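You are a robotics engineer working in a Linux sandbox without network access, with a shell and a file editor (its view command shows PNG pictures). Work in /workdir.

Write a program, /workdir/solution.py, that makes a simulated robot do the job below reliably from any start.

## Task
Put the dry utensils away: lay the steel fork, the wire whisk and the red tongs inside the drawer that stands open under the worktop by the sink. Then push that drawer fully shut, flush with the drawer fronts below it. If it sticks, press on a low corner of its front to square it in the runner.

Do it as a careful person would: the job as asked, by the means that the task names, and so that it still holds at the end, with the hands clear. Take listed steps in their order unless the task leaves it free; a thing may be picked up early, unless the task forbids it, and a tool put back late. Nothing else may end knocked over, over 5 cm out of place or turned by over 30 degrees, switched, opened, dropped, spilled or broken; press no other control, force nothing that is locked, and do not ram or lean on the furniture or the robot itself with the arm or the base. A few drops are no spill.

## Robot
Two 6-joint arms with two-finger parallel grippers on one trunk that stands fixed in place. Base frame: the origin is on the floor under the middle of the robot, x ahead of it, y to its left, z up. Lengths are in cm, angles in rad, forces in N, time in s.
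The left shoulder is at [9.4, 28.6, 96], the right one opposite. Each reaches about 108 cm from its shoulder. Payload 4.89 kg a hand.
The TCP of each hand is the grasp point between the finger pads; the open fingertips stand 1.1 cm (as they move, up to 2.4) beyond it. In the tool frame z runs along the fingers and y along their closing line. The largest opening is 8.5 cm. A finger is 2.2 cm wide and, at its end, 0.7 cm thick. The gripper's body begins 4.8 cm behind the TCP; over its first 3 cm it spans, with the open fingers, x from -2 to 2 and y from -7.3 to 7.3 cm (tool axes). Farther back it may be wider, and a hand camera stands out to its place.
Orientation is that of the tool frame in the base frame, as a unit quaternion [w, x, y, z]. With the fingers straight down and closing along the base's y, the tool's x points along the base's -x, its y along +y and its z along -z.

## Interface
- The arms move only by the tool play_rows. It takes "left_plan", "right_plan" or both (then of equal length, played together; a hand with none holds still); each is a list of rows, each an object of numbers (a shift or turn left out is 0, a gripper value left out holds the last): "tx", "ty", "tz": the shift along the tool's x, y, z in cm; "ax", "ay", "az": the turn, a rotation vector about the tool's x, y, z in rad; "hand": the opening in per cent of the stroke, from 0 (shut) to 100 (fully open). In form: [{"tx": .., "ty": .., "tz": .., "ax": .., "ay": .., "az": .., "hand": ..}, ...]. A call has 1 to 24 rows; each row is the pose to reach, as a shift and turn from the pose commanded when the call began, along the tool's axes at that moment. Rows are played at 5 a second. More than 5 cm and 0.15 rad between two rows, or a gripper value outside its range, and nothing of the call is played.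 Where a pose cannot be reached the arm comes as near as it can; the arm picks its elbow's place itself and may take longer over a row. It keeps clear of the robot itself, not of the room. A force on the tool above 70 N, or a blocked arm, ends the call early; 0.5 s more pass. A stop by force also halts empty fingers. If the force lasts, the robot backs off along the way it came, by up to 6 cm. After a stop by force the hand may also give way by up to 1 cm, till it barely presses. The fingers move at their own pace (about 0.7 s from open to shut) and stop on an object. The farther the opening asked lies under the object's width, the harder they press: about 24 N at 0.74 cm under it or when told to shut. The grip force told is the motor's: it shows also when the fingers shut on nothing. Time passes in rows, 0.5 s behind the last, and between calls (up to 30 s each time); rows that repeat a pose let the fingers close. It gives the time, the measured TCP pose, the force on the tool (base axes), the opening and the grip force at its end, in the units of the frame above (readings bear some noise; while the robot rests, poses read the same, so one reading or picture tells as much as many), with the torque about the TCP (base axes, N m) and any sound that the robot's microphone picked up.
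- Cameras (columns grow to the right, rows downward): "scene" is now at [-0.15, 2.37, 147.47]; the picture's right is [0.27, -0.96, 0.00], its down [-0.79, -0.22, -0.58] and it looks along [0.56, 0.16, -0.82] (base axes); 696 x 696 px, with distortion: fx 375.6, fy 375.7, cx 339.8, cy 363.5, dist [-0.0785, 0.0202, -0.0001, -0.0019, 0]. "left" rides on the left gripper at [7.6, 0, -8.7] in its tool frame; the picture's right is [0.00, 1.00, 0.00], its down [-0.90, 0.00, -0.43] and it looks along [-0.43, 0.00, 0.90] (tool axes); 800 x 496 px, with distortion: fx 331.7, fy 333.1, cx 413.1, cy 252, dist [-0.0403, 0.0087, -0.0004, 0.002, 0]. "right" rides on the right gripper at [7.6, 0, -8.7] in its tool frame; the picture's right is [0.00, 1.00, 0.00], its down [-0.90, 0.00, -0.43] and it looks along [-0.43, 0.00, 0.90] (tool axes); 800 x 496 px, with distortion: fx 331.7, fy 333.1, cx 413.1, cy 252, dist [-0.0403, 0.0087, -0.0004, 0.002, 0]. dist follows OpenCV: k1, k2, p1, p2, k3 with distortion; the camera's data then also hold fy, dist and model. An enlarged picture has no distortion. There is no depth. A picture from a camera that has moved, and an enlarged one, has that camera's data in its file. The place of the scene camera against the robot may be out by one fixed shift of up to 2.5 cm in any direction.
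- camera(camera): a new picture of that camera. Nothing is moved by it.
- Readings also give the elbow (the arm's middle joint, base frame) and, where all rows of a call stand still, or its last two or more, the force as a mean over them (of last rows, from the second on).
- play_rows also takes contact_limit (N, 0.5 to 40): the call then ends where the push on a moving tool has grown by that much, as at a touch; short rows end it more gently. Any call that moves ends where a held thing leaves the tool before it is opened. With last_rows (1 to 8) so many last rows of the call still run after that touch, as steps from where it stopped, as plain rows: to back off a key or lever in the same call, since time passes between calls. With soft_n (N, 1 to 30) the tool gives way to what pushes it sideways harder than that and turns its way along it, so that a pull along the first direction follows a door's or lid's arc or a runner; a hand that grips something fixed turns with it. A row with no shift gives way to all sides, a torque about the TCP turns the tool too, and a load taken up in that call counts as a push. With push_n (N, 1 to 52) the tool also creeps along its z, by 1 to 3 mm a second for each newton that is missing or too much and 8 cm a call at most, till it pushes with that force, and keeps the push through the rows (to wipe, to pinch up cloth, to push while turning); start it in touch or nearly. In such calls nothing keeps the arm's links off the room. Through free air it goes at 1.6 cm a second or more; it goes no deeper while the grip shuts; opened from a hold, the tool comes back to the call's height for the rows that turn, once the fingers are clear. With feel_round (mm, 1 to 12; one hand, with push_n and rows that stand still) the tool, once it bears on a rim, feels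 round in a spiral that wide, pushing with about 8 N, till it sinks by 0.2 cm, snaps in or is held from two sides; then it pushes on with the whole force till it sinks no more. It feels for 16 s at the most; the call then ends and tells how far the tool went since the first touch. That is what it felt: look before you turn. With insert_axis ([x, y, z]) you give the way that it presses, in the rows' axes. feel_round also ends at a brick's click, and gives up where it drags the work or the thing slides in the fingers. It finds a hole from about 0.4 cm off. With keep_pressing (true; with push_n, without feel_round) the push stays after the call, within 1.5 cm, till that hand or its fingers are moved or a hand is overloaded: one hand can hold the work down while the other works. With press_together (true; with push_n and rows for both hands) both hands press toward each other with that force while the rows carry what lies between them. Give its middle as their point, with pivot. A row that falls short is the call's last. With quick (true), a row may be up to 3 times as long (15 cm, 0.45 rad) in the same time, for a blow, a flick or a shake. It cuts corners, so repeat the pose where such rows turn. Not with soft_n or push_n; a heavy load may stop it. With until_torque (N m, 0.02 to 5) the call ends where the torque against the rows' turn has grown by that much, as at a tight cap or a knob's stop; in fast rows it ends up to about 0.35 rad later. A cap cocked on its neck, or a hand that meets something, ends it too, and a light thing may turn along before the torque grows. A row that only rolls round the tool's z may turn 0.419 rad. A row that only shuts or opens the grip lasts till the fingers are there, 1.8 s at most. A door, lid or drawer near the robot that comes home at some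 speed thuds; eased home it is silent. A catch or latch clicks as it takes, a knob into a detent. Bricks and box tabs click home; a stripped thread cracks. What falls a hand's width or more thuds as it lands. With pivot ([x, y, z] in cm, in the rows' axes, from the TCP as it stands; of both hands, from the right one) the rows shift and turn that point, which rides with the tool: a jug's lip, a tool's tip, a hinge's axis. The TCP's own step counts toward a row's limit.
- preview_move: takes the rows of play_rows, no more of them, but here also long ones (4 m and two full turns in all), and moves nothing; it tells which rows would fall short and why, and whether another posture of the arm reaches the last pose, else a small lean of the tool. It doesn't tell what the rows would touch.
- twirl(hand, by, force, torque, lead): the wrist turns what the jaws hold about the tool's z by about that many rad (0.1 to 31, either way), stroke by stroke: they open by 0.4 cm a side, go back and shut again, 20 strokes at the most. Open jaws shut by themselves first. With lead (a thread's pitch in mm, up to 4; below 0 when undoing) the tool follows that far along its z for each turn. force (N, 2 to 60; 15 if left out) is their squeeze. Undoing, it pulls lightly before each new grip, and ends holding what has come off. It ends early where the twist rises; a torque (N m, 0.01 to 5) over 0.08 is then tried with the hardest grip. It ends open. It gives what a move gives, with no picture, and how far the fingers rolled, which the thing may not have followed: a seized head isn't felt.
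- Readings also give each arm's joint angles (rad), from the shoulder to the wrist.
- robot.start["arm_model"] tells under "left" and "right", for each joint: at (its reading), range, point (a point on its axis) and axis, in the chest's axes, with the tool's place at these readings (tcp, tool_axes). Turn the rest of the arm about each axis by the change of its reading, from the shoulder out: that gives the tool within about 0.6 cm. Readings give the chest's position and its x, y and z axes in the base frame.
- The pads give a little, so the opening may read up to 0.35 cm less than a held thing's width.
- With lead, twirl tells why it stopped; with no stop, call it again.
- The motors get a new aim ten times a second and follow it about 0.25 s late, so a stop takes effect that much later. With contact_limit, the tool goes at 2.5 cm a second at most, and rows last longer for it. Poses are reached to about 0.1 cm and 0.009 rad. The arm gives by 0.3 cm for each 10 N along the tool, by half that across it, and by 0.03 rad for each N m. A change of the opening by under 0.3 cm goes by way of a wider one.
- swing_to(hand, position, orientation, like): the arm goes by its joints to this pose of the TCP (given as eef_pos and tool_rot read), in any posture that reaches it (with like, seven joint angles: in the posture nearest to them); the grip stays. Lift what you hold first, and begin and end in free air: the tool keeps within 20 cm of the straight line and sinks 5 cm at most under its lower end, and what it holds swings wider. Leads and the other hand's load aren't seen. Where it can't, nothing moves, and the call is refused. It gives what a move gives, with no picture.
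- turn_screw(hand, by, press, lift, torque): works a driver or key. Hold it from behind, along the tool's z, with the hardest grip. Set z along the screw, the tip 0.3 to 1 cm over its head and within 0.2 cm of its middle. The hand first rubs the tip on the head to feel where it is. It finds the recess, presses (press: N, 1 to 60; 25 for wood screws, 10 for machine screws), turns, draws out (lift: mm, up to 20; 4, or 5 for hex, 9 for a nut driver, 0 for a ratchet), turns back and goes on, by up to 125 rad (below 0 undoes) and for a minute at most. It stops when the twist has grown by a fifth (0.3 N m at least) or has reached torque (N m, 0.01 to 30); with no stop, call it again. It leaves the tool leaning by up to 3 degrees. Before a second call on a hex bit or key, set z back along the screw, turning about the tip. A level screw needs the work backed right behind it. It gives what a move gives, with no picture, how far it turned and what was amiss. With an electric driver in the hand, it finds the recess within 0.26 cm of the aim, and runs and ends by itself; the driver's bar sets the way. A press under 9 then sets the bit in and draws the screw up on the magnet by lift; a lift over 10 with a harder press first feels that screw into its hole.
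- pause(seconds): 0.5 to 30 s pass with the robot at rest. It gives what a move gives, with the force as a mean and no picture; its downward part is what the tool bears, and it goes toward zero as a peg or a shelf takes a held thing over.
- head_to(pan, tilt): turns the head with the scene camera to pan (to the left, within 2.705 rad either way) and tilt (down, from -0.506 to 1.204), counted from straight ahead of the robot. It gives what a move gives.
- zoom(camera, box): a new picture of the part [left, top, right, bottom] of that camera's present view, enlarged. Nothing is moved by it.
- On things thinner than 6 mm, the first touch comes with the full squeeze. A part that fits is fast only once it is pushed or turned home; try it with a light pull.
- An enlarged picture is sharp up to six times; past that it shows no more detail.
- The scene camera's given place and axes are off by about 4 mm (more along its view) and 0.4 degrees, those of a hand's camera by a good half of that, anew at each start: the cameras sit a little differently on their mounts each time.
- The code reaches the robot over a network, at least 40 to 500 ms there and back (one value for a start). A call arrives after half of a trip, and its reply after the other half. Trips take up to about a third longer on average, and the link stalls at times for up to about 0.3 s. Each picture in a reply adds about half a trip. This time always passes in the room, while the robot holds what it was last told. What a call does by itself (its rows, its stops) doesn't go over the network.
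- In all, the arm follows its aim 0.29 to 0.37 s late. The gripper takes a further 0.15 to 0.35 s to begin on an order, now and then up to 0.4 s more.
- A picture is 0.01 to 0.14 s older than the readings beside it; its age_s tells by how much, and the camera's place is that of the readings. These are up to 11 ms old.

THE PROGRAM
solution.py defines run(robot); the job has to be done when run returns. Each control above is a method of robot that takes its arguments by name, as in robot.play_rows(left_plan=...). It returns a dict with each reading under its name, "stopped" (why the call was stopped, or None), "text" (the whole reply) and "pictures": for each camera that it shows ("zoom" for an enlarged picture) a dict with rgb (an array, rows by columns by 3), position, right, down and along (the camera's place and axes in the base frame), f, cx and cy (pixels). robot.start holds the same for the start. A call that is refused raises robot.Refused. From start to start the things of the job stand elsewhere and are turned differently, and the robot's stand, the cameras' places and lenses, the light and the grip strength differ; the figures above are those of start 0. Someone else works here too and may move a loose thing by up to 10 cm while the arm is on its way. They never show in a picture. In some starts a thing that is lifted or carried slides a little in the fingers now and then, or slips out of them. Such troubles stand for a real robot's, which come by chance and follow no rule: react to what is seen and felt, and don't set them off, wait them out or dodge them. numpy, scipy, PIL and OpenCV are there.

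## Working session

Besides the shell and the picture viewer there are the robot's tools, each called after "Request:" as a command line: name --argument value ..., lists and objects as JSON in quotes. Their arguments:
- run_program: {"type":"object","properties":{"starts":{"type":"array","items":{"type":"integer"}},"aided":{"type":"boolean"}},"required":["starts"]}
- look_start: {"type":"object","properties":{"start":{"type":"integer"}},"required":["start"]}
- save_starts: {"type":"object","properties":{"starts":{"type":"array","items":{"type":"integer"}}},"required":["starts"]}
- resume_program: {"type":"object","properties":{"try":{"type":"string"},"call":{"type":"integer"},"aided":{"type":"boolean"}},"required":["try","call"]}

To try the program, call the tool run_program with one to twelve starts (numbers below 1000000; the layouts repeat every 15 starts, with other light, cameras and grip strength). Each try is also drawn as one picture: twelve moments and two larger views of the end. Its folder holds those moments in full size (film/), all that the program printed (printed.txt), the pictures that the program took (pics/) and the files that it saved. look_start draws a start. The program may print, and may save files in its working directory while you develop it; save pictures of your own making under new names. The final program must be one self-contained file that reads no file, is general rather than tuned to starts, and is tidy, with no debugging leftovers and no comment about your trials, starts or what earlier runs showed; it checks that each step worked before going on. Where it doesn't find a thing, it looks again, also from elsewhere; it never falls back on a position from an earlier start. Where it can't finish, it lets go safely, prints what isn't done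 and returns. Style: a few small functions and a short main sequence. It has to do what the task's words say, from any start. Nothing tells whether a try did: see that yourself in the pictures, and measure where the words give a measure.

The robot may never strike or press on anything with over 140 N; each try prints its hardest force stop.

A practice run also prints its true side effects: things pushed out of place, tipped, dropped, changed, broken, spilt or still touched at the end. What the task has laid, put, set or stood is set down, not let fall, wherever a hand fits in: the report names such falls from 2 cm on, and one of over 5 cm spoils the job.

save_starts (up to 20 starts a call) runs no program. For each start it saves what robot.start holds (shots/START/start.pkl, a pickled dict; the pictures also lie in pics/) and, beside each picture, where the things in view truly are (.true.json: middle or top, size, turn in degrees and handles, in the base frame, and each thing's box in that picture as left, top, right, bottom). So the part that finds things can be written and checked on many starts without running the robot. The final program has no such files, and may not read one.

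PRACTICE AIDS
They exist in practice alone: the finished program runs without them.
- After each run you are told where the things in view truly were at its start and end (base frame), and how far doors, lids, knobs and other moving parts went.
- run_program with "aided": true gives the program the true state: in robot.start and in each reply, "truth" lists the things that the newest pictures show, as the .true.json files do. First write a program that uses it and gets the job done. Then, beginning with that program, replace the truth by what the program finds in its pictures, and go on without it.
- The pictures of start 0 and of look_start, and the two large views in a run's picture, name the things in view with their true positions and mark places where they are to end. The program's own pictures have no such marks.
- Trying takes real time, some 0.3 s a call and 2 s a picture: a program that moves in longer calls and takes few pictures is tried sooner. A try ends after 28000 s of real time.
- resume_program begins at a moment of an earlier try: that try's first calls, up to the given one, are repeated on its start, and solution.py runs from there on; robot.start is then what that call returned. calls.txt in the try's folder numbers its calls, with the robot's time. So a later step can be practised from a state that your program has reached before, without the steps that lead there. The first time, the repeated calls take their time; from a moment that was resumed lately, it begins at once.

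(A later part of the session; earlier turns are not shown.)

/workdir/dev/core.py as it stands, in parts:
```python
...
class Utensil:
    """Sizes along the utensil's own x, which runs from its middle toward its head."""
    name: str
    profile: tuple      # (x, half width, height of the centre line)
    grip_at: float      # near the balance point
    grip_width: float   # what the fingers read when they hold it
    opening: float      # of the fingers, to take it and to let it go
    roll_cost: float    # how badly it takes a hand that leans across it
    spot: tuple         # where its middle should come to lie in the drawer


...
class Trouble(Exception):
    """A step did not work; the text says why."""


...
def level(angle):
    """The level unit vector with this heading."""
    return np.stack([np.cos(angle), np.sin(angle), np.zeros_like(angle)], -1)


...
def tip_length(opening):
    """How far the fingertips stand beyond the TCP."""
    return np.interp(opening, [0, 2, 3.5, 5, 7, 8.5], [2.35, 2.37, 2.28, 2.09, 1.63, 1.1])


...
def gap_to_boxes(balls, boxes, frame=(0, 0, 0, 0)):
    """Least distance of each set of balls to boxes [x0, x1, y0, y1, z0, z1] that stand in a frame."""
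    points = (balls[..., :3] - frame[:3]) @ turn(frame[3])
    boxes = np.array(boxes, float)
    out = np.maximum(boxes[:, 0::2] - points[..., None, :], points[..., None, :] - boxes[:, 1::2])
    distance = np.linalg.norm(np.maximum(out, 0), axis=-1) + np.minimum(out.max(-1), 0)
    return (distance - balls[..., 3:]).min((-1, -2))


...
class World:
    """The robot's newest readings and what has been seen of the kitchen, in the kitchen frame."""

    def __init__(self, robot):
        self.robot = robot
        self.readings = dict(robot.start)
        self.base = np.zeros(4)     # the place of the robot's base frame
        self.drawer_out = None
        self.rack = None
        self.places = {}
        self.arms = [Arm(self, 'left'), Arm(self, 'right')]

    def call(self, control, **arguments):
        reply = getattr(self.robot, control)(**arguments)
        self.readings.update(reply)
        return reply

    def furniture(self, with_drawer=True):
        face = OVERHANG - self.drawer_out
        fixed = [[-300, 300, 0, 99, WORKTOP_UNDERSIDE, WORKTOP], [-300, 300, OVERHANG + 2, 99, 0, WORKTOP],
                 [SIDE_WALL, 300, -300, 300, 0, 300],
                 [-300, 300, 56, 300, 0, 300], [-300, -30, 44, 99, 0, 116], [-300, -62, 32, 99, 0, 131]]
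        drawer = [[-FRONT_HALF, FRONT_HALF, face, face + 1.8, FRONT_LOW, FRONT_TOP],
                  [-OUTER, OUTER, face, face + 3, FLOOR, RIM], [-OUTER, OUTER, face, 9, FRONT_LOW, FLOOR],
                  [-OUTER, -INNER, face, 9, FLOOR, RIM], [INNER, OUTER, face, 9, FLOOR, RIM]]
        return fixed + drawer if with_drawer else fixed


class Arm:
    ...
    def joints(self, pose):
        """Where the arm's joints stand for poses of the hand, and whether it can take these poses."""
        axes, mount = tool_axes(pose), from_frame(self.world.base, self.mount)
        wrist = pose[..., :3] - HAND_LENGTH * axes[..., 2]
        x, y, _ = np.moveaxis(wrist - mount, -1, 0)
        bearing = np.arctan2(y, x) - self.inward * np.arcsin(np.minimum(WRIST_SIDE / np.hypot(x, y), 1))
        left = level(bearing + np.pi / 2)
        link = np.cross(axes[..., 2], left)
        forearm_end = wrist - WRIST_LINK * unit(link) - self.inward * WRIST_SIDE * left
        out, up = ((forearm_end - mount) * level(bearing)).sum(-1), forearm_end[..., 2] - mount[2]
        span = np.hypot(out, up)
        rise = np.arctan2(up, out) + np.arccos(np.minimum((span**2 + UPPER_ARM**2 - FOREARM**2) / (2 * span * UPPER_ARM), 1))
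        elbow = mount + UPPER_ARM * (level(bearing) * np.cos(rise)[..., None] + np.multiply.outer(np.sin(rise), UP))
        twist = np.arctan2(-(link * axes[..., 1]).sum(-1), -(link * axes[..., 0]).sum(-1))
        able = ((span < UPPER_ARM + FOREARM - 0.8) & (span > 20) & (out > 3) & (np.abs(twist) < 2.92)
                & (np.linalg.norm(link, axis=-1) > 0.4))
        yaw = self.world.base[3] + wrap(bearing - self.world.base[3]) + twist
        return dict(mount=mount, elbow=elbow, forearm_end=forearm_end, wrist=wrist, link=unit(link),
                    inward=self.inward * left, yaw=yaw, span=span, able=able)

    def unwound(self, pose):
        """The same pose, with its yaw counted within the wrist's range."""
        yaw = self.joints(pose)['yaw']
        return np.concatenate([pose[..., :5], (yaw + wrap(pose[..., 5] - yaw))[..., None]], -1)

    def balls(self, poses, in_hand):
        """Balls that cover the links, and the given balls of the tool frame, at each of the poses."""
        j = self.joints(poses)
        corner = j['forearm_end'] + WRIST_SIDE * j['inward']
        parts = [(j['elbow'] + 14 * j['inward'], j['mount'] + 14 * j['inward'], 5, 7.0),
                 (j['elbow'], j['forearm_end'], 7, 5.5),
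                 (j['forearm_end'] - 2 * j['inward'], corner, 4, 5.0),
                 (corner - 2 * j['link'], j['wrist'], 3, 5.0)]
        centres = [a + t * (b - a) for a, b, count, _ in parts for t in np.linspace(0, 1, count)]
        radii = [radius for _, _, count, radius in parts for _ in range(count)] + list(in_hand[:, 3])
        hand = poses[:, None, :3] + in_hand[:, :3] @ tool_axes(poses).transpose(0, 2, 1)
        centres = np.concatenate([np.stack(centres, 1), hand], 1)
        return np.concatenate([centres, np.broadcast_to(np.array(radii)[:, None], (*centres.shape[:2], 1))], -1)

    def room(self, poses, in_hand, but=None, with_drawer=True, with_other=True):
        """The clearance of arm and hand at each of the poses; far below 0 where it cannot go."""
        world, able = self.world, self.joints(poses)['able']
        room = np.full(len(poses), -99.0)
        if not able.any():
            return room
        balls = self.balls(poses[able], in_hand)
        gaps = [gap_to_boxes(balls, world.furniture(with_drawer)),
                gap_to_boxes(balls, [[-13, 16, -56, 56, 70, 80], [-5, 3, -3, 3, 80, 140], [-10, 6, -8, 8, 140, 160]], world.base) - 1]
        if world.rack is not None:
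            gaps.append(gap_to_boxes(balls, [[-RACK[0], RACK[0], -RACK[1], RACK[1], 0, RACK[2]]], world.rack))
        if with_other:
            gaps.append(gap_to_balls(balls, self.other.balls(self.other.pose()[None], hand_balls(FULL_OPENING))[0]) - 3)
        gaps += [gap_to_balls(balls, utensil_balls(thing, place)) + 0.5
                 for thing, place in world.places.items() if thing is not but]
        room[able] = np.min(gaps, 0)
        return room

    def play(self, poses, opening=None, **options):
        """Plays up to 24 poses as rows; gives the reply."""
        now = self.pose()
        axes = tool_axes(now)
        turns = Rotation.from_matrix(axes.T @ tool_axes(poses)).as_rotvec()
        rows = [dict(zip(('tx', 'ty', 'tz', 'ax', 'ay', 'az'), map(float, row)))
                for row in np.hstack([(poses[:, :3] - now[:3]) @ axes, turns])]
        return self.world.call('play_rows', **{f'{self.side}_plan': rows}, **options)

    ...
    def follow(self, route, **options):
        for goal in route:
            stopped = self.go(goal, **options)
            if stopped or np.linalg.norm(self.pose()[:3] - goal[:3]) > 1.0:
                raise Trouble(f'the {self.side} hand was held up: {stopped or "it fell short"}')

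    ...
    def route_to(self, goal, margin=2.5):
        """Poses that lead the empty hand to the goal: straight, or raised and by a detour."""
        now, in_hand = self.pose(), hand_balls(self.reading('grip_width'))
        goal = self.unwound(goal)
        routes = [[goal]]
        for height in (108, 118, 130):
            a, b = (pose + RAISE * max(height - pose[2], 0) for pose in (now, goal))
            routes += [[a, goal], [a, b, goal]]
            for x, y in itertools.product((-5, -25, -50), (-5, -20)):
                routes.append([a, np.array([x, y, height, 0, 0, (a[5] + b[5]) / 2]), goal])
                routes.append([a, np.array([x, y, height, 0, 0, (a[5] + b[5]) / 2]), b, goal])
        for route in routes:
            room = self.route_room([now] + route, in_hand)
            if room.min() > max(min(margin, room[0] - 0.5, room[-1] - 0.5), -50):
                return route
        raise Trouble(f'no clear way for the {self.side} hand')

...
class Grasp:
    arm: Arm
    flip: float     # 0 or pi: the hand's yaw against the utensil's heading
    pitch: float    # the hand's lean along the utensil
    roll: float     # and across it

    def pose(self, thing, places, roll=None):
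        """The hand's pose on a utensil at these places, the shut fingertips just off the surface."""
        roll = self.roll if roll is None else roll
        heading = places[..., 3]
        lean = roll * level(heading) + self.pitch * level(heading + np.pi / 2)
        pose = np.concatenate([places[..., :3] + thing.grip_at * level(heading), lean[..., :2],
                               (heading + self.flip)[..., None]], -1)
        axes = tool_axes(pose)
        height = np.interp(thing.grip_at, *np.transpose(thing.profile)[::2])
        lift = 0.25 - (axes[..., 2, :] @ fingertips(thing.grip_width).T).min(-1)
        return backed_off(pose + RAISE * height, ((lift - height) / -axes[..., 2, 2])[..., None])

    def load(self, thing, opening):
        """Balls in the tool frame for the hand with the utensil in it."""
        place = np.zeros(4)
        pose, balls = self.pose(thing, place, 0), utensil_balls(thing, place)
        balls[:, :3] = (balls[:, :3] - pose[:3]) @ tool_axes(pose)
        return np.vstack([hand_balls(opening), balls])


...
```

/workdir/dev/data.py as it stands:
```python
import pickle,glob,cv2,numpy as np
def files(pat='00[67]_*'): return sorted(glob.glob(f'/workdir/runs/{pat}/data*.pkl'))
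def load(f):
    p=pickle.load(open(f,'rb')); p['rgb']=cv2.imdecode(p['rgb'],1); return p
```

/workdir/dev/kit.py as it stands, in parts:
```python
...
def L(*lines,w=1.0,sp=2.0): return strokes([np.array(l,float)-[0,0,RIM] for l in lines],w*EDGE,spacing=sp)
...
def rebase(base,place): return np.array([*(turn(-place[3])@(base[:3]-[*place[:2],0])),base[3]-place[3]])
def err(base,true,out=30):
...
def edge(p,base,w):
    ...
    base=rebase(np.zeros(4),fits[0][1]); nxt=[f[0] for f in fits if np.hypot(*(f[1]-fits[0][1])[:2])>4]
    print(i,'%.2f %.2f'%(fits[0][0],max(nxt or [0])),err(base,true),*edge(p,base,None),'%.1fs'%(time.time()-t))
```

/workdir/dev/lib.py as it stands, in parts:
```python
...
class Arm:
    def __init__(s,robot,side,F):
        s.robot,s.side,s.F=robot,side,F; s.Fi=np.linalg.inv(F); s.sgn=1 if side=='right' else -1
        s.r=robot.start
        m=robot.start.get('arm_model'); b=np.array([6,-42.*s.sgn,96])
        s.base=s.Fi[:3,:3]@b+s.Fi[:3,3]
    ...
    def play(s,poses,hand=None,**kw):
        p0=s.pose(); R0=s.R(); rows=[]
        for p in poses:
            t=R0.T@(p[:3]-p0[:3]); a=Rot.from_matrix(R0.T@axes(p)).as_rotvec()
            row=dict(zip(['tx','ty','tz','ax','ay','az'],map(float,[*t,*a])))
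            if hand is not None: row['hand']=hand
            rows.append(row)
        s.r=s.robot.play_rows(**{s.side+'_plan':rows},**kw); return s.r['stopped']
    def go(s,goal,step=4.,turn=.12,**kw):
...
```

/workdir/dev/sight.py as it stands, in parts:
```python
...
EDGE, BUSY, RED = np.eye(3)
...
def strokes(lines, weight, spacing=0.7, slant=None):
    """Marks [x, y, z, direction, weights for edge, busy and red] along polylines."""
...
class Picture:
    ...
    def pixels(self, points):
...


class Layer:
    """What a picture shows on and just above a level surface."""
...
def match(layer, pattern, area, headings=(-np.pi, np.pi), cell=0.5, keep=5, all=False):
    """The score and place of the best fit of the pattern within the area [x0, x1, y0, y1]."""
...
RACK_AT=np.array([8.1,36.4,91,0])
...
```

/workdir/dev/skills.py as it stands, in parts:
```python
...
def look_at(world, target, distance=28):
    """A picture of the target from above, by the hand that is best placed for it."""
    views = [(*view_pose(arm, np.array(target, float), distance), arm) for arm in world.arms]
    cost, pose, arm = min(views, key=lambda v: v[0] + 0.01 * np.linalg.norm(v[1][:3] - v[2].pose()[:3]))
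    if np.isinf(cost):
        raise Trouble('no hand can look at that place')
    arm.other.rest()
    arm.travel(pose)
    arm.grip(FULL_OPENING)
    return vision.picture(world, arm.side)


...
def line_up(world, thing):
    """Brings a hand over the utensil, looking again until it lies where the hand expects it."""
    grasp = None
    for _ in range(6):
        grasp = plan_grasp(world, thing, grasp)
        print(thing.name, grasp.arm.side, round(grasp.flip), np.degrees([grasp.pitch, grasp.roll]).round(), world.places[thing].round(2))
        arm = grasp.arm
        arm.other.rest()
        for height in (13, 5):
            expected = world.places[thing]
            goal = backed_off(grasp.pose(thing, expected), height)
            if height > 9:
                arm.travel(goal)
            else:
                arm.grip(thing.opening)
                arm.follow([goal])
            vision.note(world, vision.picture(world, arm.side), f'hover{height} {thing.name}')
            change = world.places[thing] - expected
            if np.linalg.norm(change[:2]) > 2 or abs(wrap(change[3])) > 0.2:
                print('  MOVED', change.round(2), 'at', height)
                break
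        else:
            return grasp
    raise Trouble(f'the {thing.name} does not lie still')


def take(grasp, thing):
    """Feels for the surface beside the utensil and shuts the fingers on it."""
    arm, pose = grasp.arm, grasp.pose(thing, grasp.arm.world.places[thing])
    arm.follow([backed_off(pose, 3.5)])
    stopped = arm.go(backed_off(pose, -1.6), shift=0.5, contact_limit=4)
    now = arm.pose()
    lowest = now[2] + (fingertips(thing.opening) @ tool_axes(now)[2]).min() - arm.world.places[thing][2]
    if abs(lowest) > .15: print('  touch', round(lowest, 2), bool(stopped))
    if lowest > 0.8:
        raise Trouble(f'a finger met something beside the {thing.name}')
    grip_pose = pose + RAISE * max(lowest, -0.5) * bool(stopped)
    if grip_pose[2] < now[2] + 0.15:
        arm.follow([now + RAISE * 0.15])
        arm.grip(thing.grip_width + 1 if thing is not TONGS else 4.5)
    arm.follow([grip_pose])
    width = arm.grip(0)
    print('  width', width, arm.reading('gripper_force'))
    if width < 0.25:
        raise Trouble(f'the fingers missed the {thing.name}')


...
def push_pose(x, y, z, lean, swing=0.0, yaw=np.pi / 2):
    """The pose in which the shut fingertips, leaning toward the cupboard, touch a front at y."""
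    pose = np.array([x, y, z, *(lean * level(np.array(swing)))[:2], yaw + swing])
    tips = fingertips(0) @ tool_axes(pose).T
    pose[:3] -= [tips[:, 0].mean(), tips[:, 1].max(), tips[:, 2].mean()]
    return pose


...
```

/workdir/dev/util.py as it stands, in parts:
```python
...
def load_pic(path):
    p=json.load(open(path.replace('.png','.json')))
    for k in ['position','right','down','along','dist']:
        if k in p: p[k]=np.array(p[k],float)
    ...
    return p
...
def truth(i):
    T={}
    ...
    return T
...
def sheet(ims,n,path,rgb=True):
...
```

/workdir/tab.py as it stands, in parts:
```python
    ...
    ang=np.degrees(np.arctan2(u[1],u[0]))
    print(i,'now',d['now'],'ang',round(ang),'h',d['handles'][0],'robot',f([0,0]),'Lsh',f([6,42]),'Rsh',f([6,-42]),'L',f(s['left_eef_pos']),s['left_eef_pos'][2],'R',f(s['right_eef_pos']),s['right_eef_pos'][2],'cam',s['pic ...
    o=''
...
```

View /workdir/pics/a.png

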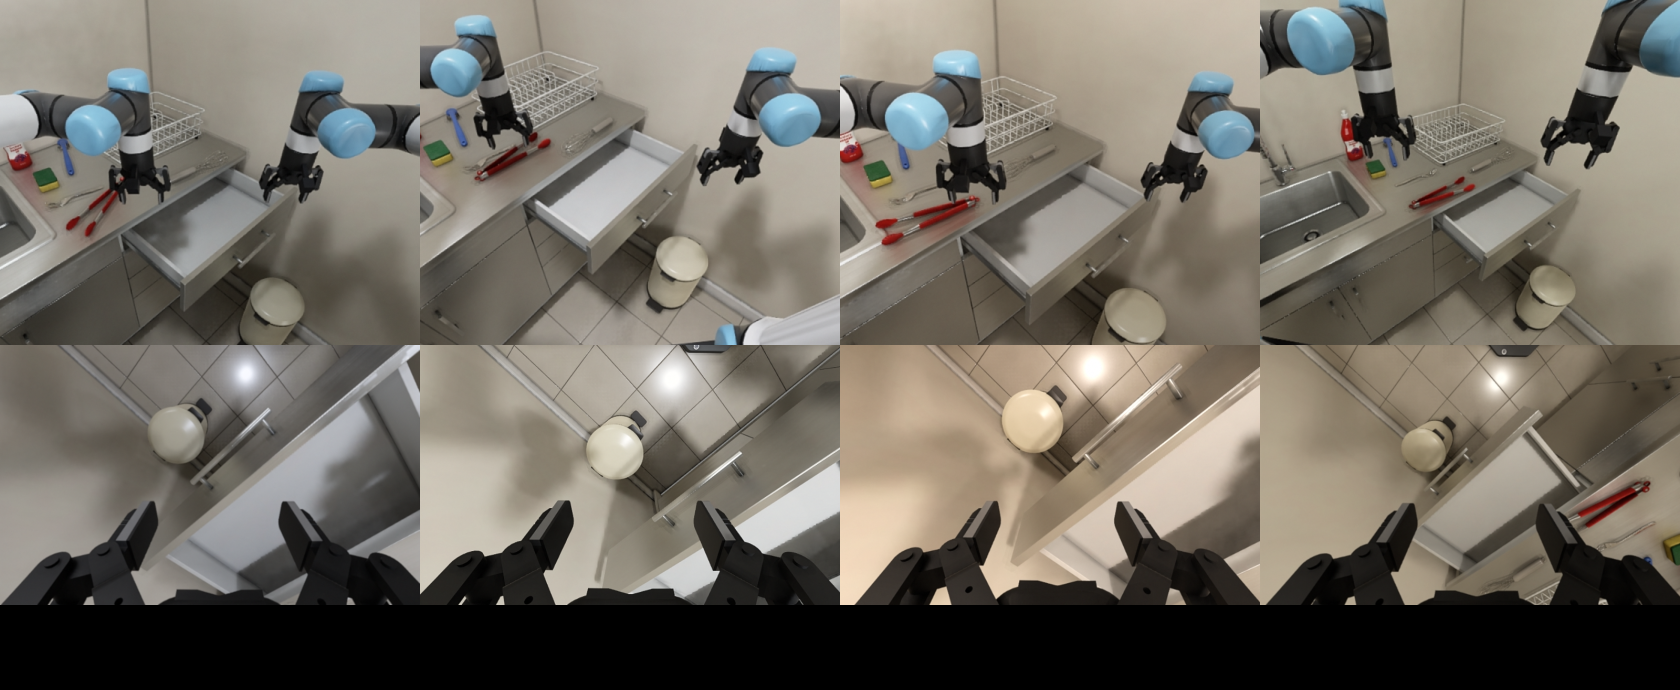

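```bash
cd /workdir/dev; cat > kit2.py <<'E'
from kit import *
idx=pickle.load(open('idx.pkl','rb'))
DRAWER=[*[L([(s*INNER,3,RIM),(s*INNER,20,RIM)],[(s*OUTER,3,RIM),(s*OUTER,20,RIM)]) for s in (1,-1)],
        *[L([(0,0,FRONT_TOP),(s*FRONT_HALF,0,FRONT_TOP)] ,[(0,1.8,FRONT_TOP),(s*FRONT_HALF,1.8,FRONT_TOP)],sp=3) for s in (1,-1)]]
BAR=[L(*[[(-BAR_HALF,-BAR_STAND+d,BAR_HEIGHT),(BAR_HALF,-BAR_STAND+d,BAR_HEIGHT)] for d in(-.5,.5)])]
h=RACK[2]-.3; a,b=RACK[:2]-.3
RK=[strokes([l],EDGE,spacing=2) for l in ([(-a+3,-b,0),(a-3,-b,0)],[(-a,-b+3,0),(-a,b-3,0)],[(a,-b+3,0),(a,b-3,0)],[(-a+3,b,0),(a-3,b,0)])]
RK=[np.vstack([m,m*[1,1,1,1,0,0,0]+np.r_[np.sign(m[:,:2].mean(0).round())*2,0,0,0,-.6,0]]) for m in RK]
for f,t in idx:
    if t!='scene': continue
    p=load(f); true=p['base']
    fits=sorted(match(Layer(Picture(p,None,np.zeros(4)),RIM),DRAWER+BAR,(15,110,-90,90),(-2.8,-.35),1.2,all=True,keep=8),key=lambda f:-f[0])
    base=rebase(np.zeros(4),fits[0][1]); nxt=[f[0] for f in fits if np.hypot(*(f[1]-fits[0][1])[:2])>4]
    print(f[14:-12],'%.2f %.2f'%(fits[0][0],max(nxt or [0])),err(base,true),*edge(p,base,None),end=' | ')
    q=load(f.replace('000.pkl','001.pkl'))
    s,pl=match(Layer(Picture(q,8.5,base),RIM),DRAWER,(-3.5,3.6,-3.5,3.6),(-.04,.05),.4,keep=3); b2=rebase(base,pl)
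    print('%.2f'%s,err(b2,true),*edge(q,b2,8.5),end=' | ')
    for pic,w in ((p,None),(load(f.replace('000.pkl','002.pkl')),8.5)):
        fits=sorted(match(Layer(Picture(pic,w,true),WORKTOP+h),RK,(-50,20,15,50),(-.5,.5),1.,all=True),key=lambda f:-f[0])
        print('%.2f'%fits[0][0],(fits[0][1]-RACK_AT)[[0,1,3]],'%.2f'%max([f[0] for f in fits if np.hypot(*(f[1]-fits[0][1])[:2])>3] or [0]),end=' ')
    print()
E
export OMP_NUM_THREADS=1 OPENBLAS_NUM_THREADS=1; python kit2.py
```

```text
006_start0 0.93 0.57 [-0.63 -0.66 -0.52] 26.6 0.59 0.36 29.2 | 0.90 [-0.09 -0.23 -0.39] 26.2 0.83 0.57 24.6 | 0.08 [-52.71 -14.52   0.44] 0.08 0.17 [-16.1  -18.07  -0.  ] 0.10 
006_start3 0.84 0.67 [-1.11 -0.92  0.18] 26.6 0.96 0.5 29.8 | 0.89 [ 0.11  0.24 -0.27] 26.0 0.89 0.53 24.4 | 0.10 [-56.87 -19.68   0.26] 0.09 0.14 [-15.26 -18.73   0.01] 0.10 
007_start1 0.85 0.57 [ 0.56 -0.34  0.86] 26.2 0.82 0.5 24.0 | 0.76 [-0.05 -0.04  0.07] 25.6 0.83 0.57 34.8 | 0.09 [ -9.85 -18.6   -0.01] 0.08 0.10 [-5.66  5.41 -0.3 ] 0.10 
007_start10 0.71 0.68 [-1.87 -0.86 -0.71] 27.0 0.9 0.53 29.6 | 0.88 [-0.11  0.32  0.04] 26.0 0.87 0.57 23.6 | 0.07 [-56.43  -8.73   0.2 ] 0.07 0.10 [-5.5   5.62 -0.28] 0.10 
007_start11 0.83 0.69 [-1.58 -0.65  0.24] 26.6 0.77 0.51 28.8 | 0.99 [-0.13  0.02  0.19] 26.0 0.95 0.59 24.4 | 0.09 [-48.42  12.99   0.02] 0.08 0.15 [-17.81 -18.02  -0.03] 0.10 
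007_start12 0.89 0.53 [-0.33 -0.59 -0.2 ] 26.4 0.96 0.59 29.0 | 0.95 [-0.01  0.3  -0.11] 26.0 0.95 0.51 23.6 | 0.09 [ -2.77 -20.29  -0.  ] 0.08 0.16 [-15.77 -18.4   -0.  ] 0.12 
007_start14 0.80 0.55 [-0.94 -0.63  0.11] 26.2 0.89 0.54 24.6 | 0.90 [0.1  0.07 0.31] 26.0 0.84 0.53 27.8 | 0.05 [-58.1 -21.4  -0.5] 0.05 0.10 [ 5.82 -0.27  0.17] 0.10 
007_start2 0.82 0.56 [-0.87 -1.71  0.17] 26.8 0.87 0.51 25.2 | 0.88 [-0.23  0.03 -0.34] 26.0 0.89 0.51 23.6 | 0.10 [-58.42  10.73  -0.09] 0.09 0.10 [-5.54  5.5  -0.26] 0.10 
007_start4 0.90 0.50 [-0.38 -1.49 -0.71] 26.8 0.77 0.48 29.2 | 0.93 [ 0.21 -0.07  0.08] 26.4 0.97 0.52 24.8 | 0.08 [-59.54  -6.84   0.29] 0.06 0.17 [-16.1 -18.4  -0. ] 0.10 
007_start5 0.87 0.69 [ 0.31 -0.8  -0.2 ] 26.6 0.8 0.48 25.0 | 0.91 [-0.02 -0.26 -0.16] 26.0 0.84 0.58 24.4 | 0.08 [10.41 11.96 -0.44] 0.05 0.15 [-15.77 -18.07  -0.  ] 0.10 
007_start6 0.86 0.68 [ 1.06 -0.39 -0.59] 26.0 0.77 0.49 23.4 | 0.88 [ 0.02 -1.52  0.03] 24.4 0.86 0.58 21.8 | 0.10 [10.18  4.14 -0.48] 0.05 0.16 [-16.77 -20.73  -0.  ] 0.15 
007_start7 0.92 0.47 [-0.65 -0.41  0.91] 26.6 0.9 0.5 29.2 | 0.97 [-0.23  0.12 -0.12] 26.0 0.87 0.55 23.6 | 0.10 [-53.24  11.34   0.1 ] 0.10 0.15 [-15.77 -18.4   -0.  ] 0.10 
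007_start8 0.83 0.60 [-1.26 -0.8  -0.2 ] 27.2 0.86 0.52 29.8 | 0.90 [ 0.08  0.55 -0.08] 26.2 0.82 0.55 23.8 | 0.10 [-54.33  12.98   0.14] 0.10 0.15 [-15.34 -18.73   0.02] 0.10 
007_start9 0.86 0.48 [-0.89 -1.35  0.18] 26.6 0.89 0.54 29.2 | 0.87 [0.1  0.33 0.1 ] 26.0 0.93 0.52 23.6 | 0.11 [-58.43  -9.1   -0.28] 0.10 0.10 [-5.12  5.46 -0.29] 0.10 
```

```bash
cd /workdir/dev; cat > kit3.py <<'E'
from kit import *
idx=pickle.load(open('idx.pkl','rb'))
ims=[]
for z in (103.2,):
  for sel in ('000','002','003'):
    acc=0;n=0
    for f,t in idx:
        if t!='scene': continue
        p=load(f.replace('000.pkl',sel+'.pkl')); P=Picture(p,p['width'],p['base'])
        X,Y=np.meshgrid(np.arange(-25,25,.1)+8.1,np.arange(20,-20,-.1)+36.4); px=P.pixels(np.dstack([X,Y,X*0+z]))
        im=cv2.remap(p['rgb'],px,None,cv2.INTER_LINEAR).astype(float); c=cv2.remap(P.clear,px,None,cv2.INTER_NEAREST)[...,None]
        acc=acc+im*c/np.median(p['rgb'])*130; n=n+c
    im=np.clip(acc/np.maximum(n,1),0,255).astype(np.uint8).copy()
    for x in (-21,21): 
        for y in range(0,400,40): im[y:y+6,int((x+25)*10)]=(255,0,0)
    for y in (-16,16):
        for x in range(0,500,40): im[int((20-y)*10),x:x+6]=(255,0,0)
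    ims.append(im)
util.sheet(ims,3,'/workdir/pics/a.png')
E
python kit3.py
```

```text
(no output)
```

View /workdir/pics/a.png

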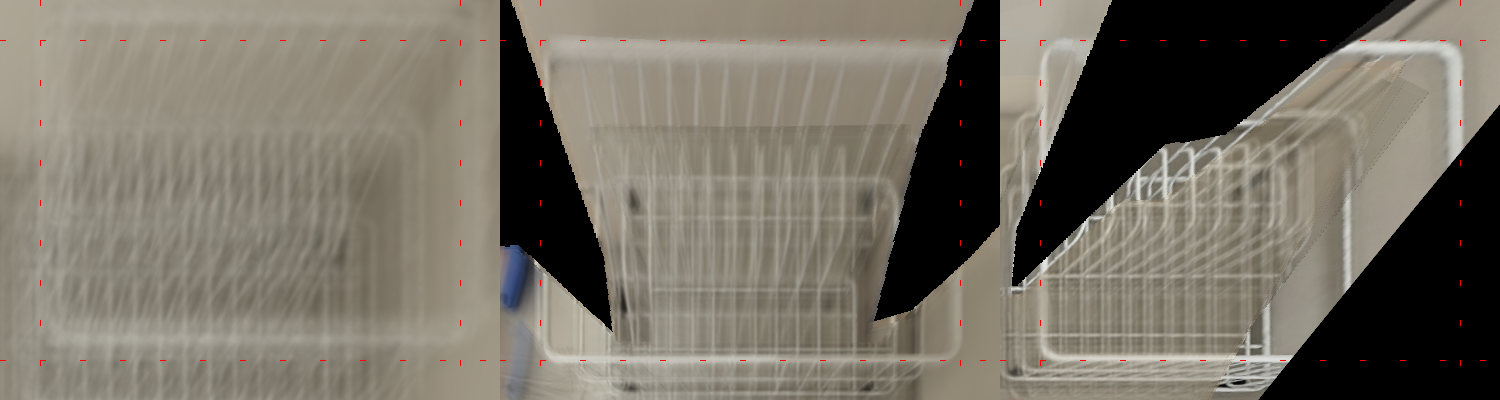

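```bash
cd /workdir/dev; cat > kit3.py <<'E'
from kit import *
idx=pickle.load(open('idx.pkl','rb'))
h=RACK[2]-.3; a,b=RACK[:2]-.3
def side(line,out):
    line=np.array(line,float); return np.vstack([strokes([line],EDGE,1.5),strokes([line+1.6*np.array(out)],-.5*BUSY,2.5)])
RK=[side([(-a+2,-b,0),(a-2,-b,0)],(0,0,0))*[1,1,1,1,1,0,0],
    *[side([(s*a,-b+1.5,0),(s*a,-b+10,0)],(s,0,0)) for s in(1,-1)],
    side([(-a+4,b,0),(a-4,b,0)],(0,1,0)),
    np.vstack([strokes([[(s*(a-1.2),-b+.1,0),(s*(a-.1),-b+1.2,0)]],.6*EDGE,.6) for s in(1,-1)]+[strokes([[(s*(a+1),-b,0),(s*(a+4),-b,0)]],-.4*EDGE,1) for s in(1,-1)])]
for f,t in idx:
    if t!='scene': continue
    print(f[14:-12],end=' ')
    for k,cell in (('000',1.2),('001',.8),('002',.8)):
        pic=load(f.replace('000.pkl',k+'.pkl')); t=time.time()
        fits=sorted(match(Layer(Picture(pic,pic['width'],pic['base']),WORKTOP+h),RK,(-40,20,20,50),(-.4,.4),cell,all=True),key=lambda f:-f[0])
        print('| %.2f'%fits[0][0],(fits[0][1]-RACK_AT)[[0,1,3]],'%.2f'%max([f[0] for f in fits if np.hypot(*(f[1]-fits[0][1])[:2])>2] or [0]),end=' ')
    print()
E
export OMP_NUM_THREADS=1 OPENBLAS_NUM_THREADS=1; python kit3.py
```

```text
006_start0 | 0.38 [-3.36  4.43  0.03] 0.38 | 0.25 [-23.3  -10.53   0.1 ] 0.23 | 0.46 [-0.61 -0.02 -0.  ] 0.32 
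006_start3 | 0.31 [ -1.51 -13.35   0.  ] 0.28 | 0.26 [ -2.   -13.19  -0.31] 0.25 | 0.46 [ 0.17 -0.42 -0.  ] 0.32 
007_start1 | 0.50 [0.14 1.07 0.01] 0.32 | 0.26 [-16.54 -12.42   0.06] 0.24 | 0.31 [-12.29 -11.43  -0.01] 0.27 
007_start10 | 0.37 [3.04 4.05 0.03] 0.34 | 0.25 [-23.03 -11.07   0.1 ] 0.23 | 0.25 [-14.59   2.5    0.15] 0.24 
007_start11 | 0.40 [0.93 3.2  0.04] 0.35 | 0.24 [-0.24 -0.4   0.03] 0.23 | 0.46 [ 0.44 -0.04 -0.  ] 0.33 
007_start12 | 0.47 [ 1.38  2.12 -0.01] 0.34 | 0.25 [-23.3  -11.07   0.1 ] 0.24 | 0.46 [ 0.02 -0.32 -0.  ] 0.32 
007_start14 | 0.44 [0.72 2.64 0.07] 0.24 | 0.28 [-0.17 -0.58  0.01] 0.24 | 0.25 [-19.15  -0.12   0.21] 0.20 
007_start2 | 0.32 [1.68 5.15 0.04] 0.27 | 0.25 [-15.83 -12.06   0.02] 0.24 | 0.24 [-12.96 -11.12   0.02] 0.22 
007_start4 | 0.41 [-0.4   4.4   0.04] 0.34 | 0.25 [-23.41 -10.58   0.08] 0.22 | 0.44 [-0.84 -0.33 -0.  ] 0.37 
007_start5 | 0.38 [ -2.66 -13.16   0.02] 0.36 | 0.24 [-0.59  0.14  0.05] 0.24 | 0.46 [ 0.21 -0.02 -0.  ] 0.33 
007_start6 | 0.43 [-1.34  1.6   0.04] 0.35 | 0.26 [-23.3 -10.8   0.1] 0.23 | 0.79 [ 0.08 -0.3  -0.02] 0.64 
007_start7 | 0.40 [ -1.3  -11.35   0.01] 0.35 | 0.24 [ 2.83 -9.48  0.1 ] 0.23 | 0.46 [ 0.18 -0.1  -0.  ] 0.33 
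007_start8 | 0.37 [ 3.34  4.4  -0.06] 0.35 | 0.25 [-16.43 -11.98   0.03] 0.25 | 0.47 [-0.25 -0.33  0.01] 0.32 
007_start9 | 0.43 [1.58 3.52 0.04] 0.27 | 0.24 [-0.4  -0.36  0.03] 0.24 | 0.28 [-13.7    0.89   0.1 ] 0.24 
```

```bash
cd /workdir/dev; cat > kit4.py <<'E'
from kit import *
idx=pickle.load(open('idx.pkl','rb'))
ims=[]
for f,t in idx:
    if t!='scene' or f[14:-12] not in('007_start1','007_start10','007_start14','007_start6','007_start5','007_start2'): continue
    p=load(f.replace('000.pkl','002.pkl')); P=Picture(p,p['width'],p['base'])
    X,Y=np.meshgrid(np.arange(-25,25,.1)+8.1,np.arange(20,-20,-.1)+36.4); px=P.pixels(np.dstack([X,Y,X*0+103.2]))
    im=cv2.remap(p['rgb'],px,None,cv2.INTER_LINEAR); c=cv2.remap(P.clear,px,None,cv2.INTER_NEAREST)
    im[...,1]=np.where(c>0,im[...,1],im[...,1]//2+100)
    for x in (-20.7,20.7): 
        for y in range(0,400,40): im[y:y+6,int((x+25)*10)]=(255,0,0)
    for y in (-15.7,15.7):
        for x in range(0,500,40): im[int((20-y)*10),x:x+6]=(255,0,0)
    ims.append(im); print(f,P.eye)
util.sheet(ims,3,'/workdir/pics/a.png')
E
python kit4.py
```

```text
/workdir/runs/007_start1/data000.pkl [  1.78  -9.82 120.14]
/workdir/runs/007_start10/data000.pkl [  1.82  -9.7  120.29]
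/workdir/runs/007_start14/data000.pkl [  0.3   -9.14 120.42]
/workdir/runs/007_start2/data000.pkl [  1.82  -9.58 120.23]
/workdir/runs/007_start5/data000.pkl [  8.18   7.22 127.23]
/workdir/runs/007_start6/data000.pkl [  8.68   0.63 126.08]
```

View /workdir/pics/a.png

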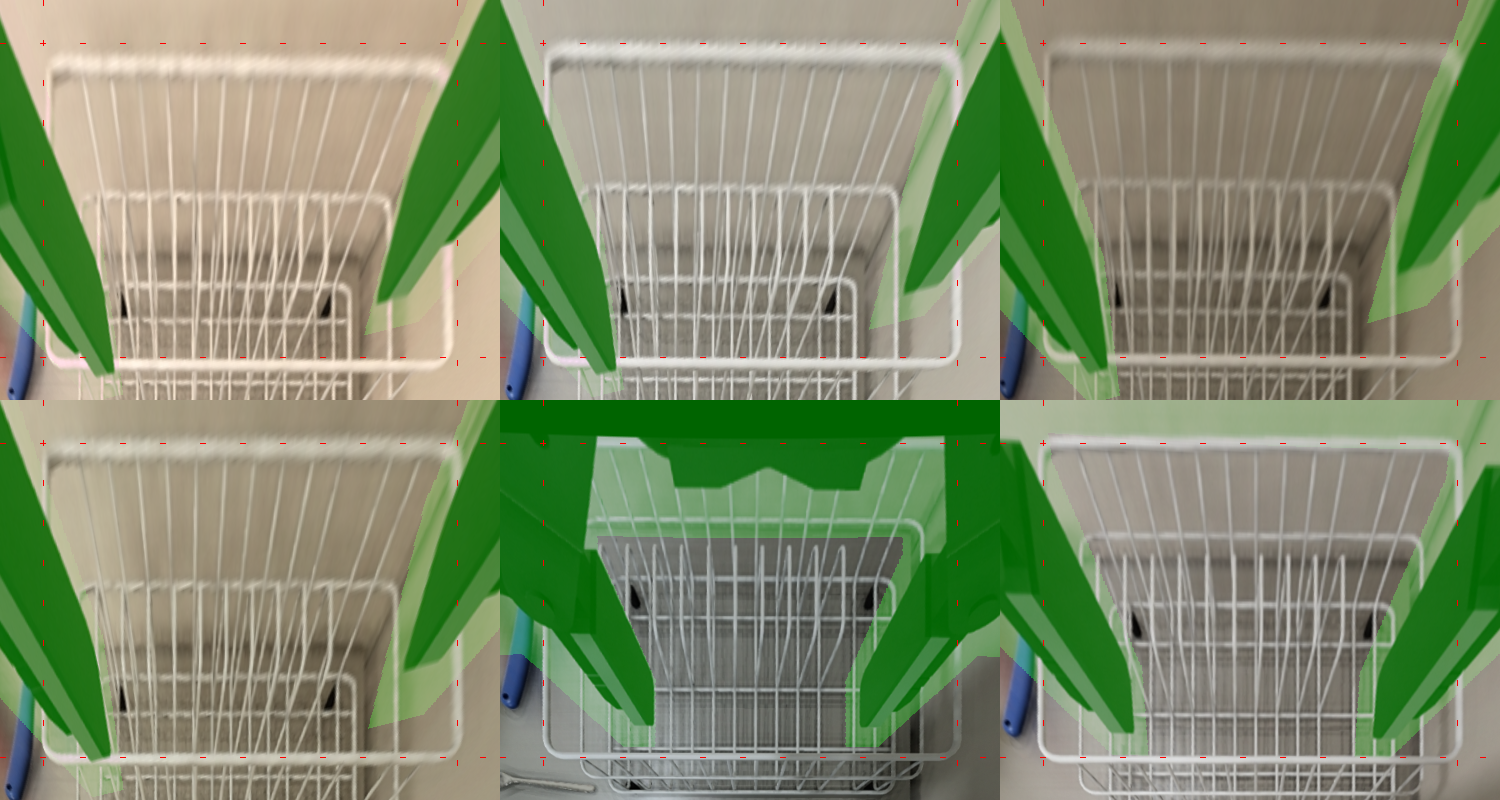

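```bash
cd /workdir/dev; python - <<'E'
import util
S=util.start(0); print([k for k in S]); print(S['head pan, tilt'] if 'head pan, tilt' in S else None)
E
cat > main.py <<'E'
"""Lays the fork, the whisk and the tongs in the open drawer by the sink, then pushes it shut."""
import itertools
from dataclasses import dataclass

import cv2
import numpy as np
from numpy.lib.stride_tricks import sliding_window_view
from scipy.ndimage import maximum_filter
from scipy.spatial.transform import Rotation

# The kitchen frame has its origin on the floor under the worktop's front edge, in the middle of
# the drawer: x runs along the edge to the right, y into the cupboard, z up. Lengths are in cm.
WORKTOP, WORKTOP_UNDERSIDE, OVERHANG, WORKTOP_END = 91.0, 88.0, 4.0, 32.0
FLOOR, RIM, INNER, OUTER = 76.8, 84.4, 25.65, 26.85      # the drawer's box: heights, half widths
FRONT_LOW, FRONT_TOP, FRONT_HALF, FRONT_THICK = 73.5, 86.8, 29.8, 1.8
BAR_HEIGHT, BAR_HALF, BAR_STAND = 80.5, 10.0, 3.8        # the drawer's handle
RACK_X, RACK_Y, RACK_HEIGHT = 21.0, 16.0, 12.5           # the dish rack: half sides, height

UPPER_ARM, FOREARM, WRIST_SIDE, WRIST_LINK, HAND_LENGTH = 42.5, 39.2, 13.3, 10.0, 24.2
ROBOT_BODY = [[-13, 16, -56, 56, 70, 80], [-5, 3, -3, 3, 80, 140], [-10, 6, -8, 8, 140, 160]]
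FULL_OPENING, EMPTY_GRIP = 8.5, 0.25
FINGERS_DOWN = np.diag([-1.0, 1.0, -1.0])
UP = np.array([0.0, 0.0, 1.0])
RAISE = np.array([0.0, 0.0, 1.0, 0.0, 0.0, 0.0])

GOOD_FIT = 0.62                                          # the score from which a pattern counts as seen
VIEWPOINTS = ((0, 0), (-20, -8), (20, -8))               # where to look from, beside the place looked at


@dataclass(frozen=True)
class Utensil:
    """Sizes along the utensil's own x, which runs from its middle toward its head."""
    name: str
    profile: tuple      # (x, half width, height of the centre line)
    grip_at: float      # near the balance point
    grip_width: float   # what the fingers read when they hold it
    opening: float      # of the fingers, to take it
    roll_cost: float    # how badly it takes a hand that leans across it
    spot: tuple         # where its middle should come to lie in the drawer

    def line(self, xs, share=1.0, beside=0.0):
        """Points on its outline, on a share of it, or beside it."""
        x, half, height = np.transpose(self.profile)
        return np.column_stack([xs, share * np.interp(xs, x, half) + beside, np.interp(xs, x, height)])

    def balls(self, places):
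        """Balls [x, y, z, radius] that cover it where it lies at these places."""
        x, half, height = self.line(np.linspace(self.profile[0][0], self.profile[-1][0], 15)).T
        centres = places[..., None, :3] + x[:, None] * level(places[..., None, 3]) + np.outer(height, UP)
        return with_radii(centres, half)


FORK = Utensil('fork', ((-9.6, 0.55, 0.3), (-5, 0.5, 0.8), (1, 0.35, 1.1), (4.3, 1.2, 0.4), (7, 1.2, 0.6),
                        (9.8, 1.15, 2.0)), -1.3, 0.8, 3.2, 12.0, (-15.5, -12))
WHISK = Utensil('whisk', ((-13, 1.05, 1.05), (-2.2, 1.05, 1.8), (-1, 0.55, 1.9), (2, 1.0, 2.1), (7, 2.25, 2.45),
                          (10, 2.65, 2.65), (12.5, 2.2, 2.8), (14.3, 0.8, 2.95)), -4.0, 2.0, 4.6, 3.0, (8, -8))
TONGS = Utensil('tongs', ((-13.6, 0.8, 1.5), (-10.5, 1.0, 1.5), (13.2, 3.5, 1.5)), -1.0, 1.3, 7.0, 6.0, (7, -15.5))
UTENSILS = (FORK, WHISK, TONGS)


class Trouble(Exception):
    """A step did not work; the text says why."""


# ---------------------------------------------------------------- geometry
# A pose of a hand is [x, y, z, lean about x, lean about y, yaw]. A place of a thing or a frame is
# [x, y, z of what it lies on, heading]. An area is [x0, x1, y0, y1, z].

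def wrap(angle):
    return (angle + np.pi) % (2 * np.pi) - np.pi


def unit(v):
    return v / np.maximum(np.linalg.norm(v, axis=-1, keepdims=True), 1e-9)


def level(angle):
    """The level unit vector with this heading."""
    return np.stack([np.cos(angle), np.sin(angle), np.zeros_like(angle)], -1)


def turn(angle):
    return Rotation.from_rotvec(np.multiply.outer(angle, UP)).as_matrix()


def from_frame(frame, points):
    return points @ turn(frame[3]).T + frame[:3]


def into_frame(frame, points):
    return (points - frame[:3]) @ turn(frame[3])


def tool_axes(pose):
    return Rotation.from_rotvec(pose[..., 3:] * [1, 1, 0]).as_matrix() @ turn(pose[..., 5]) @ FINGERS_DOWN


def pose_from(position, axes):
    lean = unit(np.cross(-UP, axes[:, 2])) * np.arccos(np.clip(-axes[2, 2], -1, 1))
    upright = Rotation.from_rotvec(-lean).as_matrix() @ axes @ FINGERS_DOWN
    return np.array([*position, *lean[:2], np.arctan2(upright[1, 0], upright[0, 0])])


def backed_off(pose, by):
    return np.concatenate([pose[..., :3] - by * tool_axes(pose)[..., 2], pose[..., 3:]], -1)


def raised_to(pose, height):
    return pose + RAISE * max(height - pose[2], 0)


def steps(start, goal, shift, rotation):
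    count = max(np.linalg.norm(goal[:3] - start[:3]) / shift, np.linalg.norm(goal[3:] - start[3:]) / rotation)
    return np.linspace(start, goal, int(count) + 2)[1:]


def tip_length(opening):
    """How far the fingertips stand beyond the TCP."""
    return np.interp(opening, [0, 2, 3.5, 5, 7, 8.5], [2.35, 2.37, 2.28, 2.09, 1.63, 1.1])


def fingertips(opening):
    return np.array([[x, y * (opening / 2 + 0.7), tip_length(opening)] for x in (-1.1, 1.1) for y in (-1, 1)])


def hand_balls(opening):
    """Balls in the tool frame that cover the hand above its fingertips, the lowest two first."""
    gap = opening / 2
    finger = [(gap + 0.4, tip_length(opening) - 1.6, 0.9), (gap + 1, -1.5, 1.3), (gap + 2.2, -3.5, 1.6),
              (5.4, -6.5, 1.9)]
    return np.array([(0, side * y, z, r) for y, z, r in finger for side in (-1, 1)]
                    + [(0, 0, -z, 4.3) for z in (11, 15, 19, 23, 27)] + [(8.4, 0, -10.4, 2.2), (-4.3, 0, -10.5, 2.4)])


def hand_outlines(opening):
    """Corners in the tool frame of the parts of the hand that its own camera sees."""
    gap, tip = opening / 2, tip_length(opening)
    pad = [(gap - 0.25, tip + 0.3), (gap + 1.1, tip + 0.3), (gap - 0.25, tip - 4.2), (gap + 1.7, tip - 4.2)]
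    link = [(gap - 0.3, tip - 3.6), (gap + 2.6, tip - 3.6), (7.6, -6.2), (1.2, -7)]
    palm = [(0, -4.3), (4, -4.3), (0, -7), (4, -7)]
    return np.array([[(x, side * y, z) for x in (-1.4, 1.4) for y, z in part]
                     for side in (-1, 1) for part in (pad, link, palm)])


def with_radii(centres, radii):
    return np.concatenate([centres, np.broadcast_to(radii, centres.shape[:-1])[..., None]], -1)


def gap_to_boxes(balls, boxes, frame=np.zeros(4)):
    """Least distance of each set of balls to boxes [x0, x1, y0, y1, z0, z1] that stand in a frame."""
    points, boxes = into_frame(frame, balls[..., :3])[..., None, :], np.array(boxes, float)
    out = np.maximum(boxes[:, 0::2] - points, points - boxes[:, 1::2])
    distance = np.linalg.norm(np.maximum(out, 0), axis=-1) + np.minimum(out.max(-1), 0)
    return (distance - balls[..., 3:]).min((-1, -2))


def gap_to_balls(balls, others):
    distance = np.linalg.norm(balls[..., None, :3] - others[:, :3], axis=-1)
    return (distance - balls[..., 3:] - others[:, 3]).min((-1, -2))


# ---------------------------------------------------------------- what things look like
# A pattern is a list of parts that must all fit. A part is an array of marks [x, y, z, direction,
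# weights]; the weights ask for an edge in that direction, for any texture, and for red.

EDGE, TEXTURE, RED = np.eye(3)


def marks(weights, *lines, spacing=0.8, slant=None):
    """Marks along polylines; with slant, they ask for edges that spread from the x axis at that angle."""
    rows = []
    for line in lines:
        for a, b in zip(np.array(line), np.array(line[1:])):
            count = max(round(np.linalg.norm(b - a) / spacing), 1)
            direction = np.arctan2(*(b - a)[1::-1]) if slant is None else slant * np.sign(a[1])
            rows += [[*(a + (b - a) * (k + 0.5) / count), direction] for k in range(count)]
    return np.hstack([rows, np.tile(weights / len(rows), (len(rows), 1))])


def mirrored(part, flip=(1, -1)):
    return part * [*flip, 1, -1, 1, 1, 1]


def both_sides(*parts):
    half = np.vstack(parts) * [1, 1, 1, 1, 0.5, 0.5, 0.5]
    return np.vstack([half, mirrored(half)])


def bare_beside(thing, xs):
    return marks(-0.3 * TEXTURE, thing.line(xs, beside=1.3), spacing=1.2)


def fork_pattern():
    line = FORK.line
    shoulder = marks(1.7 * EDGE, line([1.8, 4]), spacing=0.4, slant=np.pi / 4)
    return [both_sides(marks(1.1 * EDGE, line([-9.3, -5], 0.8)), bare_beside(FORK, [-9, -5]),
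                       marks(-0.6 * EDGE, line([-12, -10.2], 0.8))),
            both_sides(marks(1.1 * EDGE, line([-4, 1.2], 0.8)), bare_beside(FORK, [-4, 1])),
            shoulder, mirrored(shoulder),
            both_sides(marks(0.7 * EDGE + 0.4 * TEXTURE, line([5.4, 7, 9.4]), line([5.4, 7, 9.4], 0.33)),
                       bare_beside(FORK, [5, 9]), marks(-0.6 * EDGE, line([10.6, 12.4], 0.6)))]


def whisk_pattern():
    line = WHISK.line
    return [both_sides(marks(1.3 * EDGE, line([-12.4, -2.8]), line([-12.4, -2.8], 0.6), spacing=1.2),
                       marks(0.4 * EDGE, [(-13.1, 0, 1.2), (-13.1, 0.6, 1.2)], [(-2, 0, 2.2), (-2, 0.5, 2.2)]),
                       bare_beside(WHISK, [-12.4, -2.8]), marks(-0.4 * EDGE, line([-15.5, -13.5]))),
            both_sides(marks(1.2 * EDGE, line([-1, 2, 4], 0.5)), bare_beside(WHISK, [-1, 2, 4])),
            both_sides(marks(2.4 * EDGE, line([1, 2, 7]), line([1, 2, 7], 0.6), slant=np.pi / 4)),
            both_sides(marks(1.3 * EDGE, line([5, 7, 10, 12], 0.85), line([5, 7, 10, 12], 0.3)),
                       bare_beside(WHISK, [5, 7, 10, 12.5])),
            both_sides(marks(1.6 * EDGE, line([11.5, 12.5, 14], 0.9), line([11.5, 12.5, 14], 0.5), slant=-np.pi / 4))]


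def tongs_pattern():
    line = TONGS.line
    arm = np.vstack([marks(RED, line([-10.6, 3.4], beside=-0.2)), marks(-0.4 * RED, line([4.2, 7.4], beside=-0.2)),
                     marks(-0.5 * RED, line([-10, 3], beside=1.7), spacing=1.5)])
    tips = both_sides(marks(RED, line([8.3, 13.2], beside=-0.2)),
                      marks(-0.5 * RED, line([8, 13], 0.2), line([14, 15.5])))
    return [arm, mirrored(arm), tips]


def drawer_pattern():
    """Seen at the height of its rim, from the middle of its face."""
    top, bar = FRONT_TOP - RIM, BAR_HEIGHT - RIM
    side = marks(EDGE, *([(x, 3, 0), (x, 20, 0)] for x in (INNER, OUTER)), spacing=2)
    front = marks(EDGE, *([(0, y, top), (FRONT_HALF, y, top)] for y in (0, FRONT_THICK)),
                  [(0, 3, 0), (INNER, 3, 0)], spacing=3)
    handle = marks(EDGE, *([(-BAR_HALF, y - BAR_STAND, bar), (BAR_HALF, y - BAR_STAND, bar)] for y in (-0.5, 0.5)),
                   spacing=2)
    return [side, mirrored(side, (-1, 1)), front, mirrored(front, (-1, 1)), handle]


def worktop_edge_pattern():
    return [marks(EDGE, *([(x, 0, z - RIM), (x + 25, 0, z - RIM)] for z in (WORKTOP, WORKTOP_UNDERSIDE)), spacing=2)
            for x in (-25, 0)]


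def rack_pattern():
    """Its upper rim."""
    x, y = RACK_X - 0.3, RACK_Y - 0.3
    side = np.vstack([marks(EDGE, [(x, 2 - y, 0), (x, y - 2, 0)], spacing=1.5),
                      marks(-0.4 * TEXTURE, [(x + 2, -y, 0), (x + 2, y, 0)], spacing=3)])
    front = marks(EDGE, [(2 - x, -y, 0), (x - 2, -y, 0)], spacing=1.5)
    back = np.vstack([mirrored(front), marks(-0.4 * TEXTURE, [(-x, y + 2.5, 0), (x, y + 2.5, 0)], spacing=3)])
    return [side, mirrored(side, (-1, 1)), front, back]


PATTERNS = {FORK: fork_pattern(), WHISK: whisk_pattern(), TONGS: tongs_pattern()}


# ---------------------------------------------------------------- finding patterns in pictures

class Picture:
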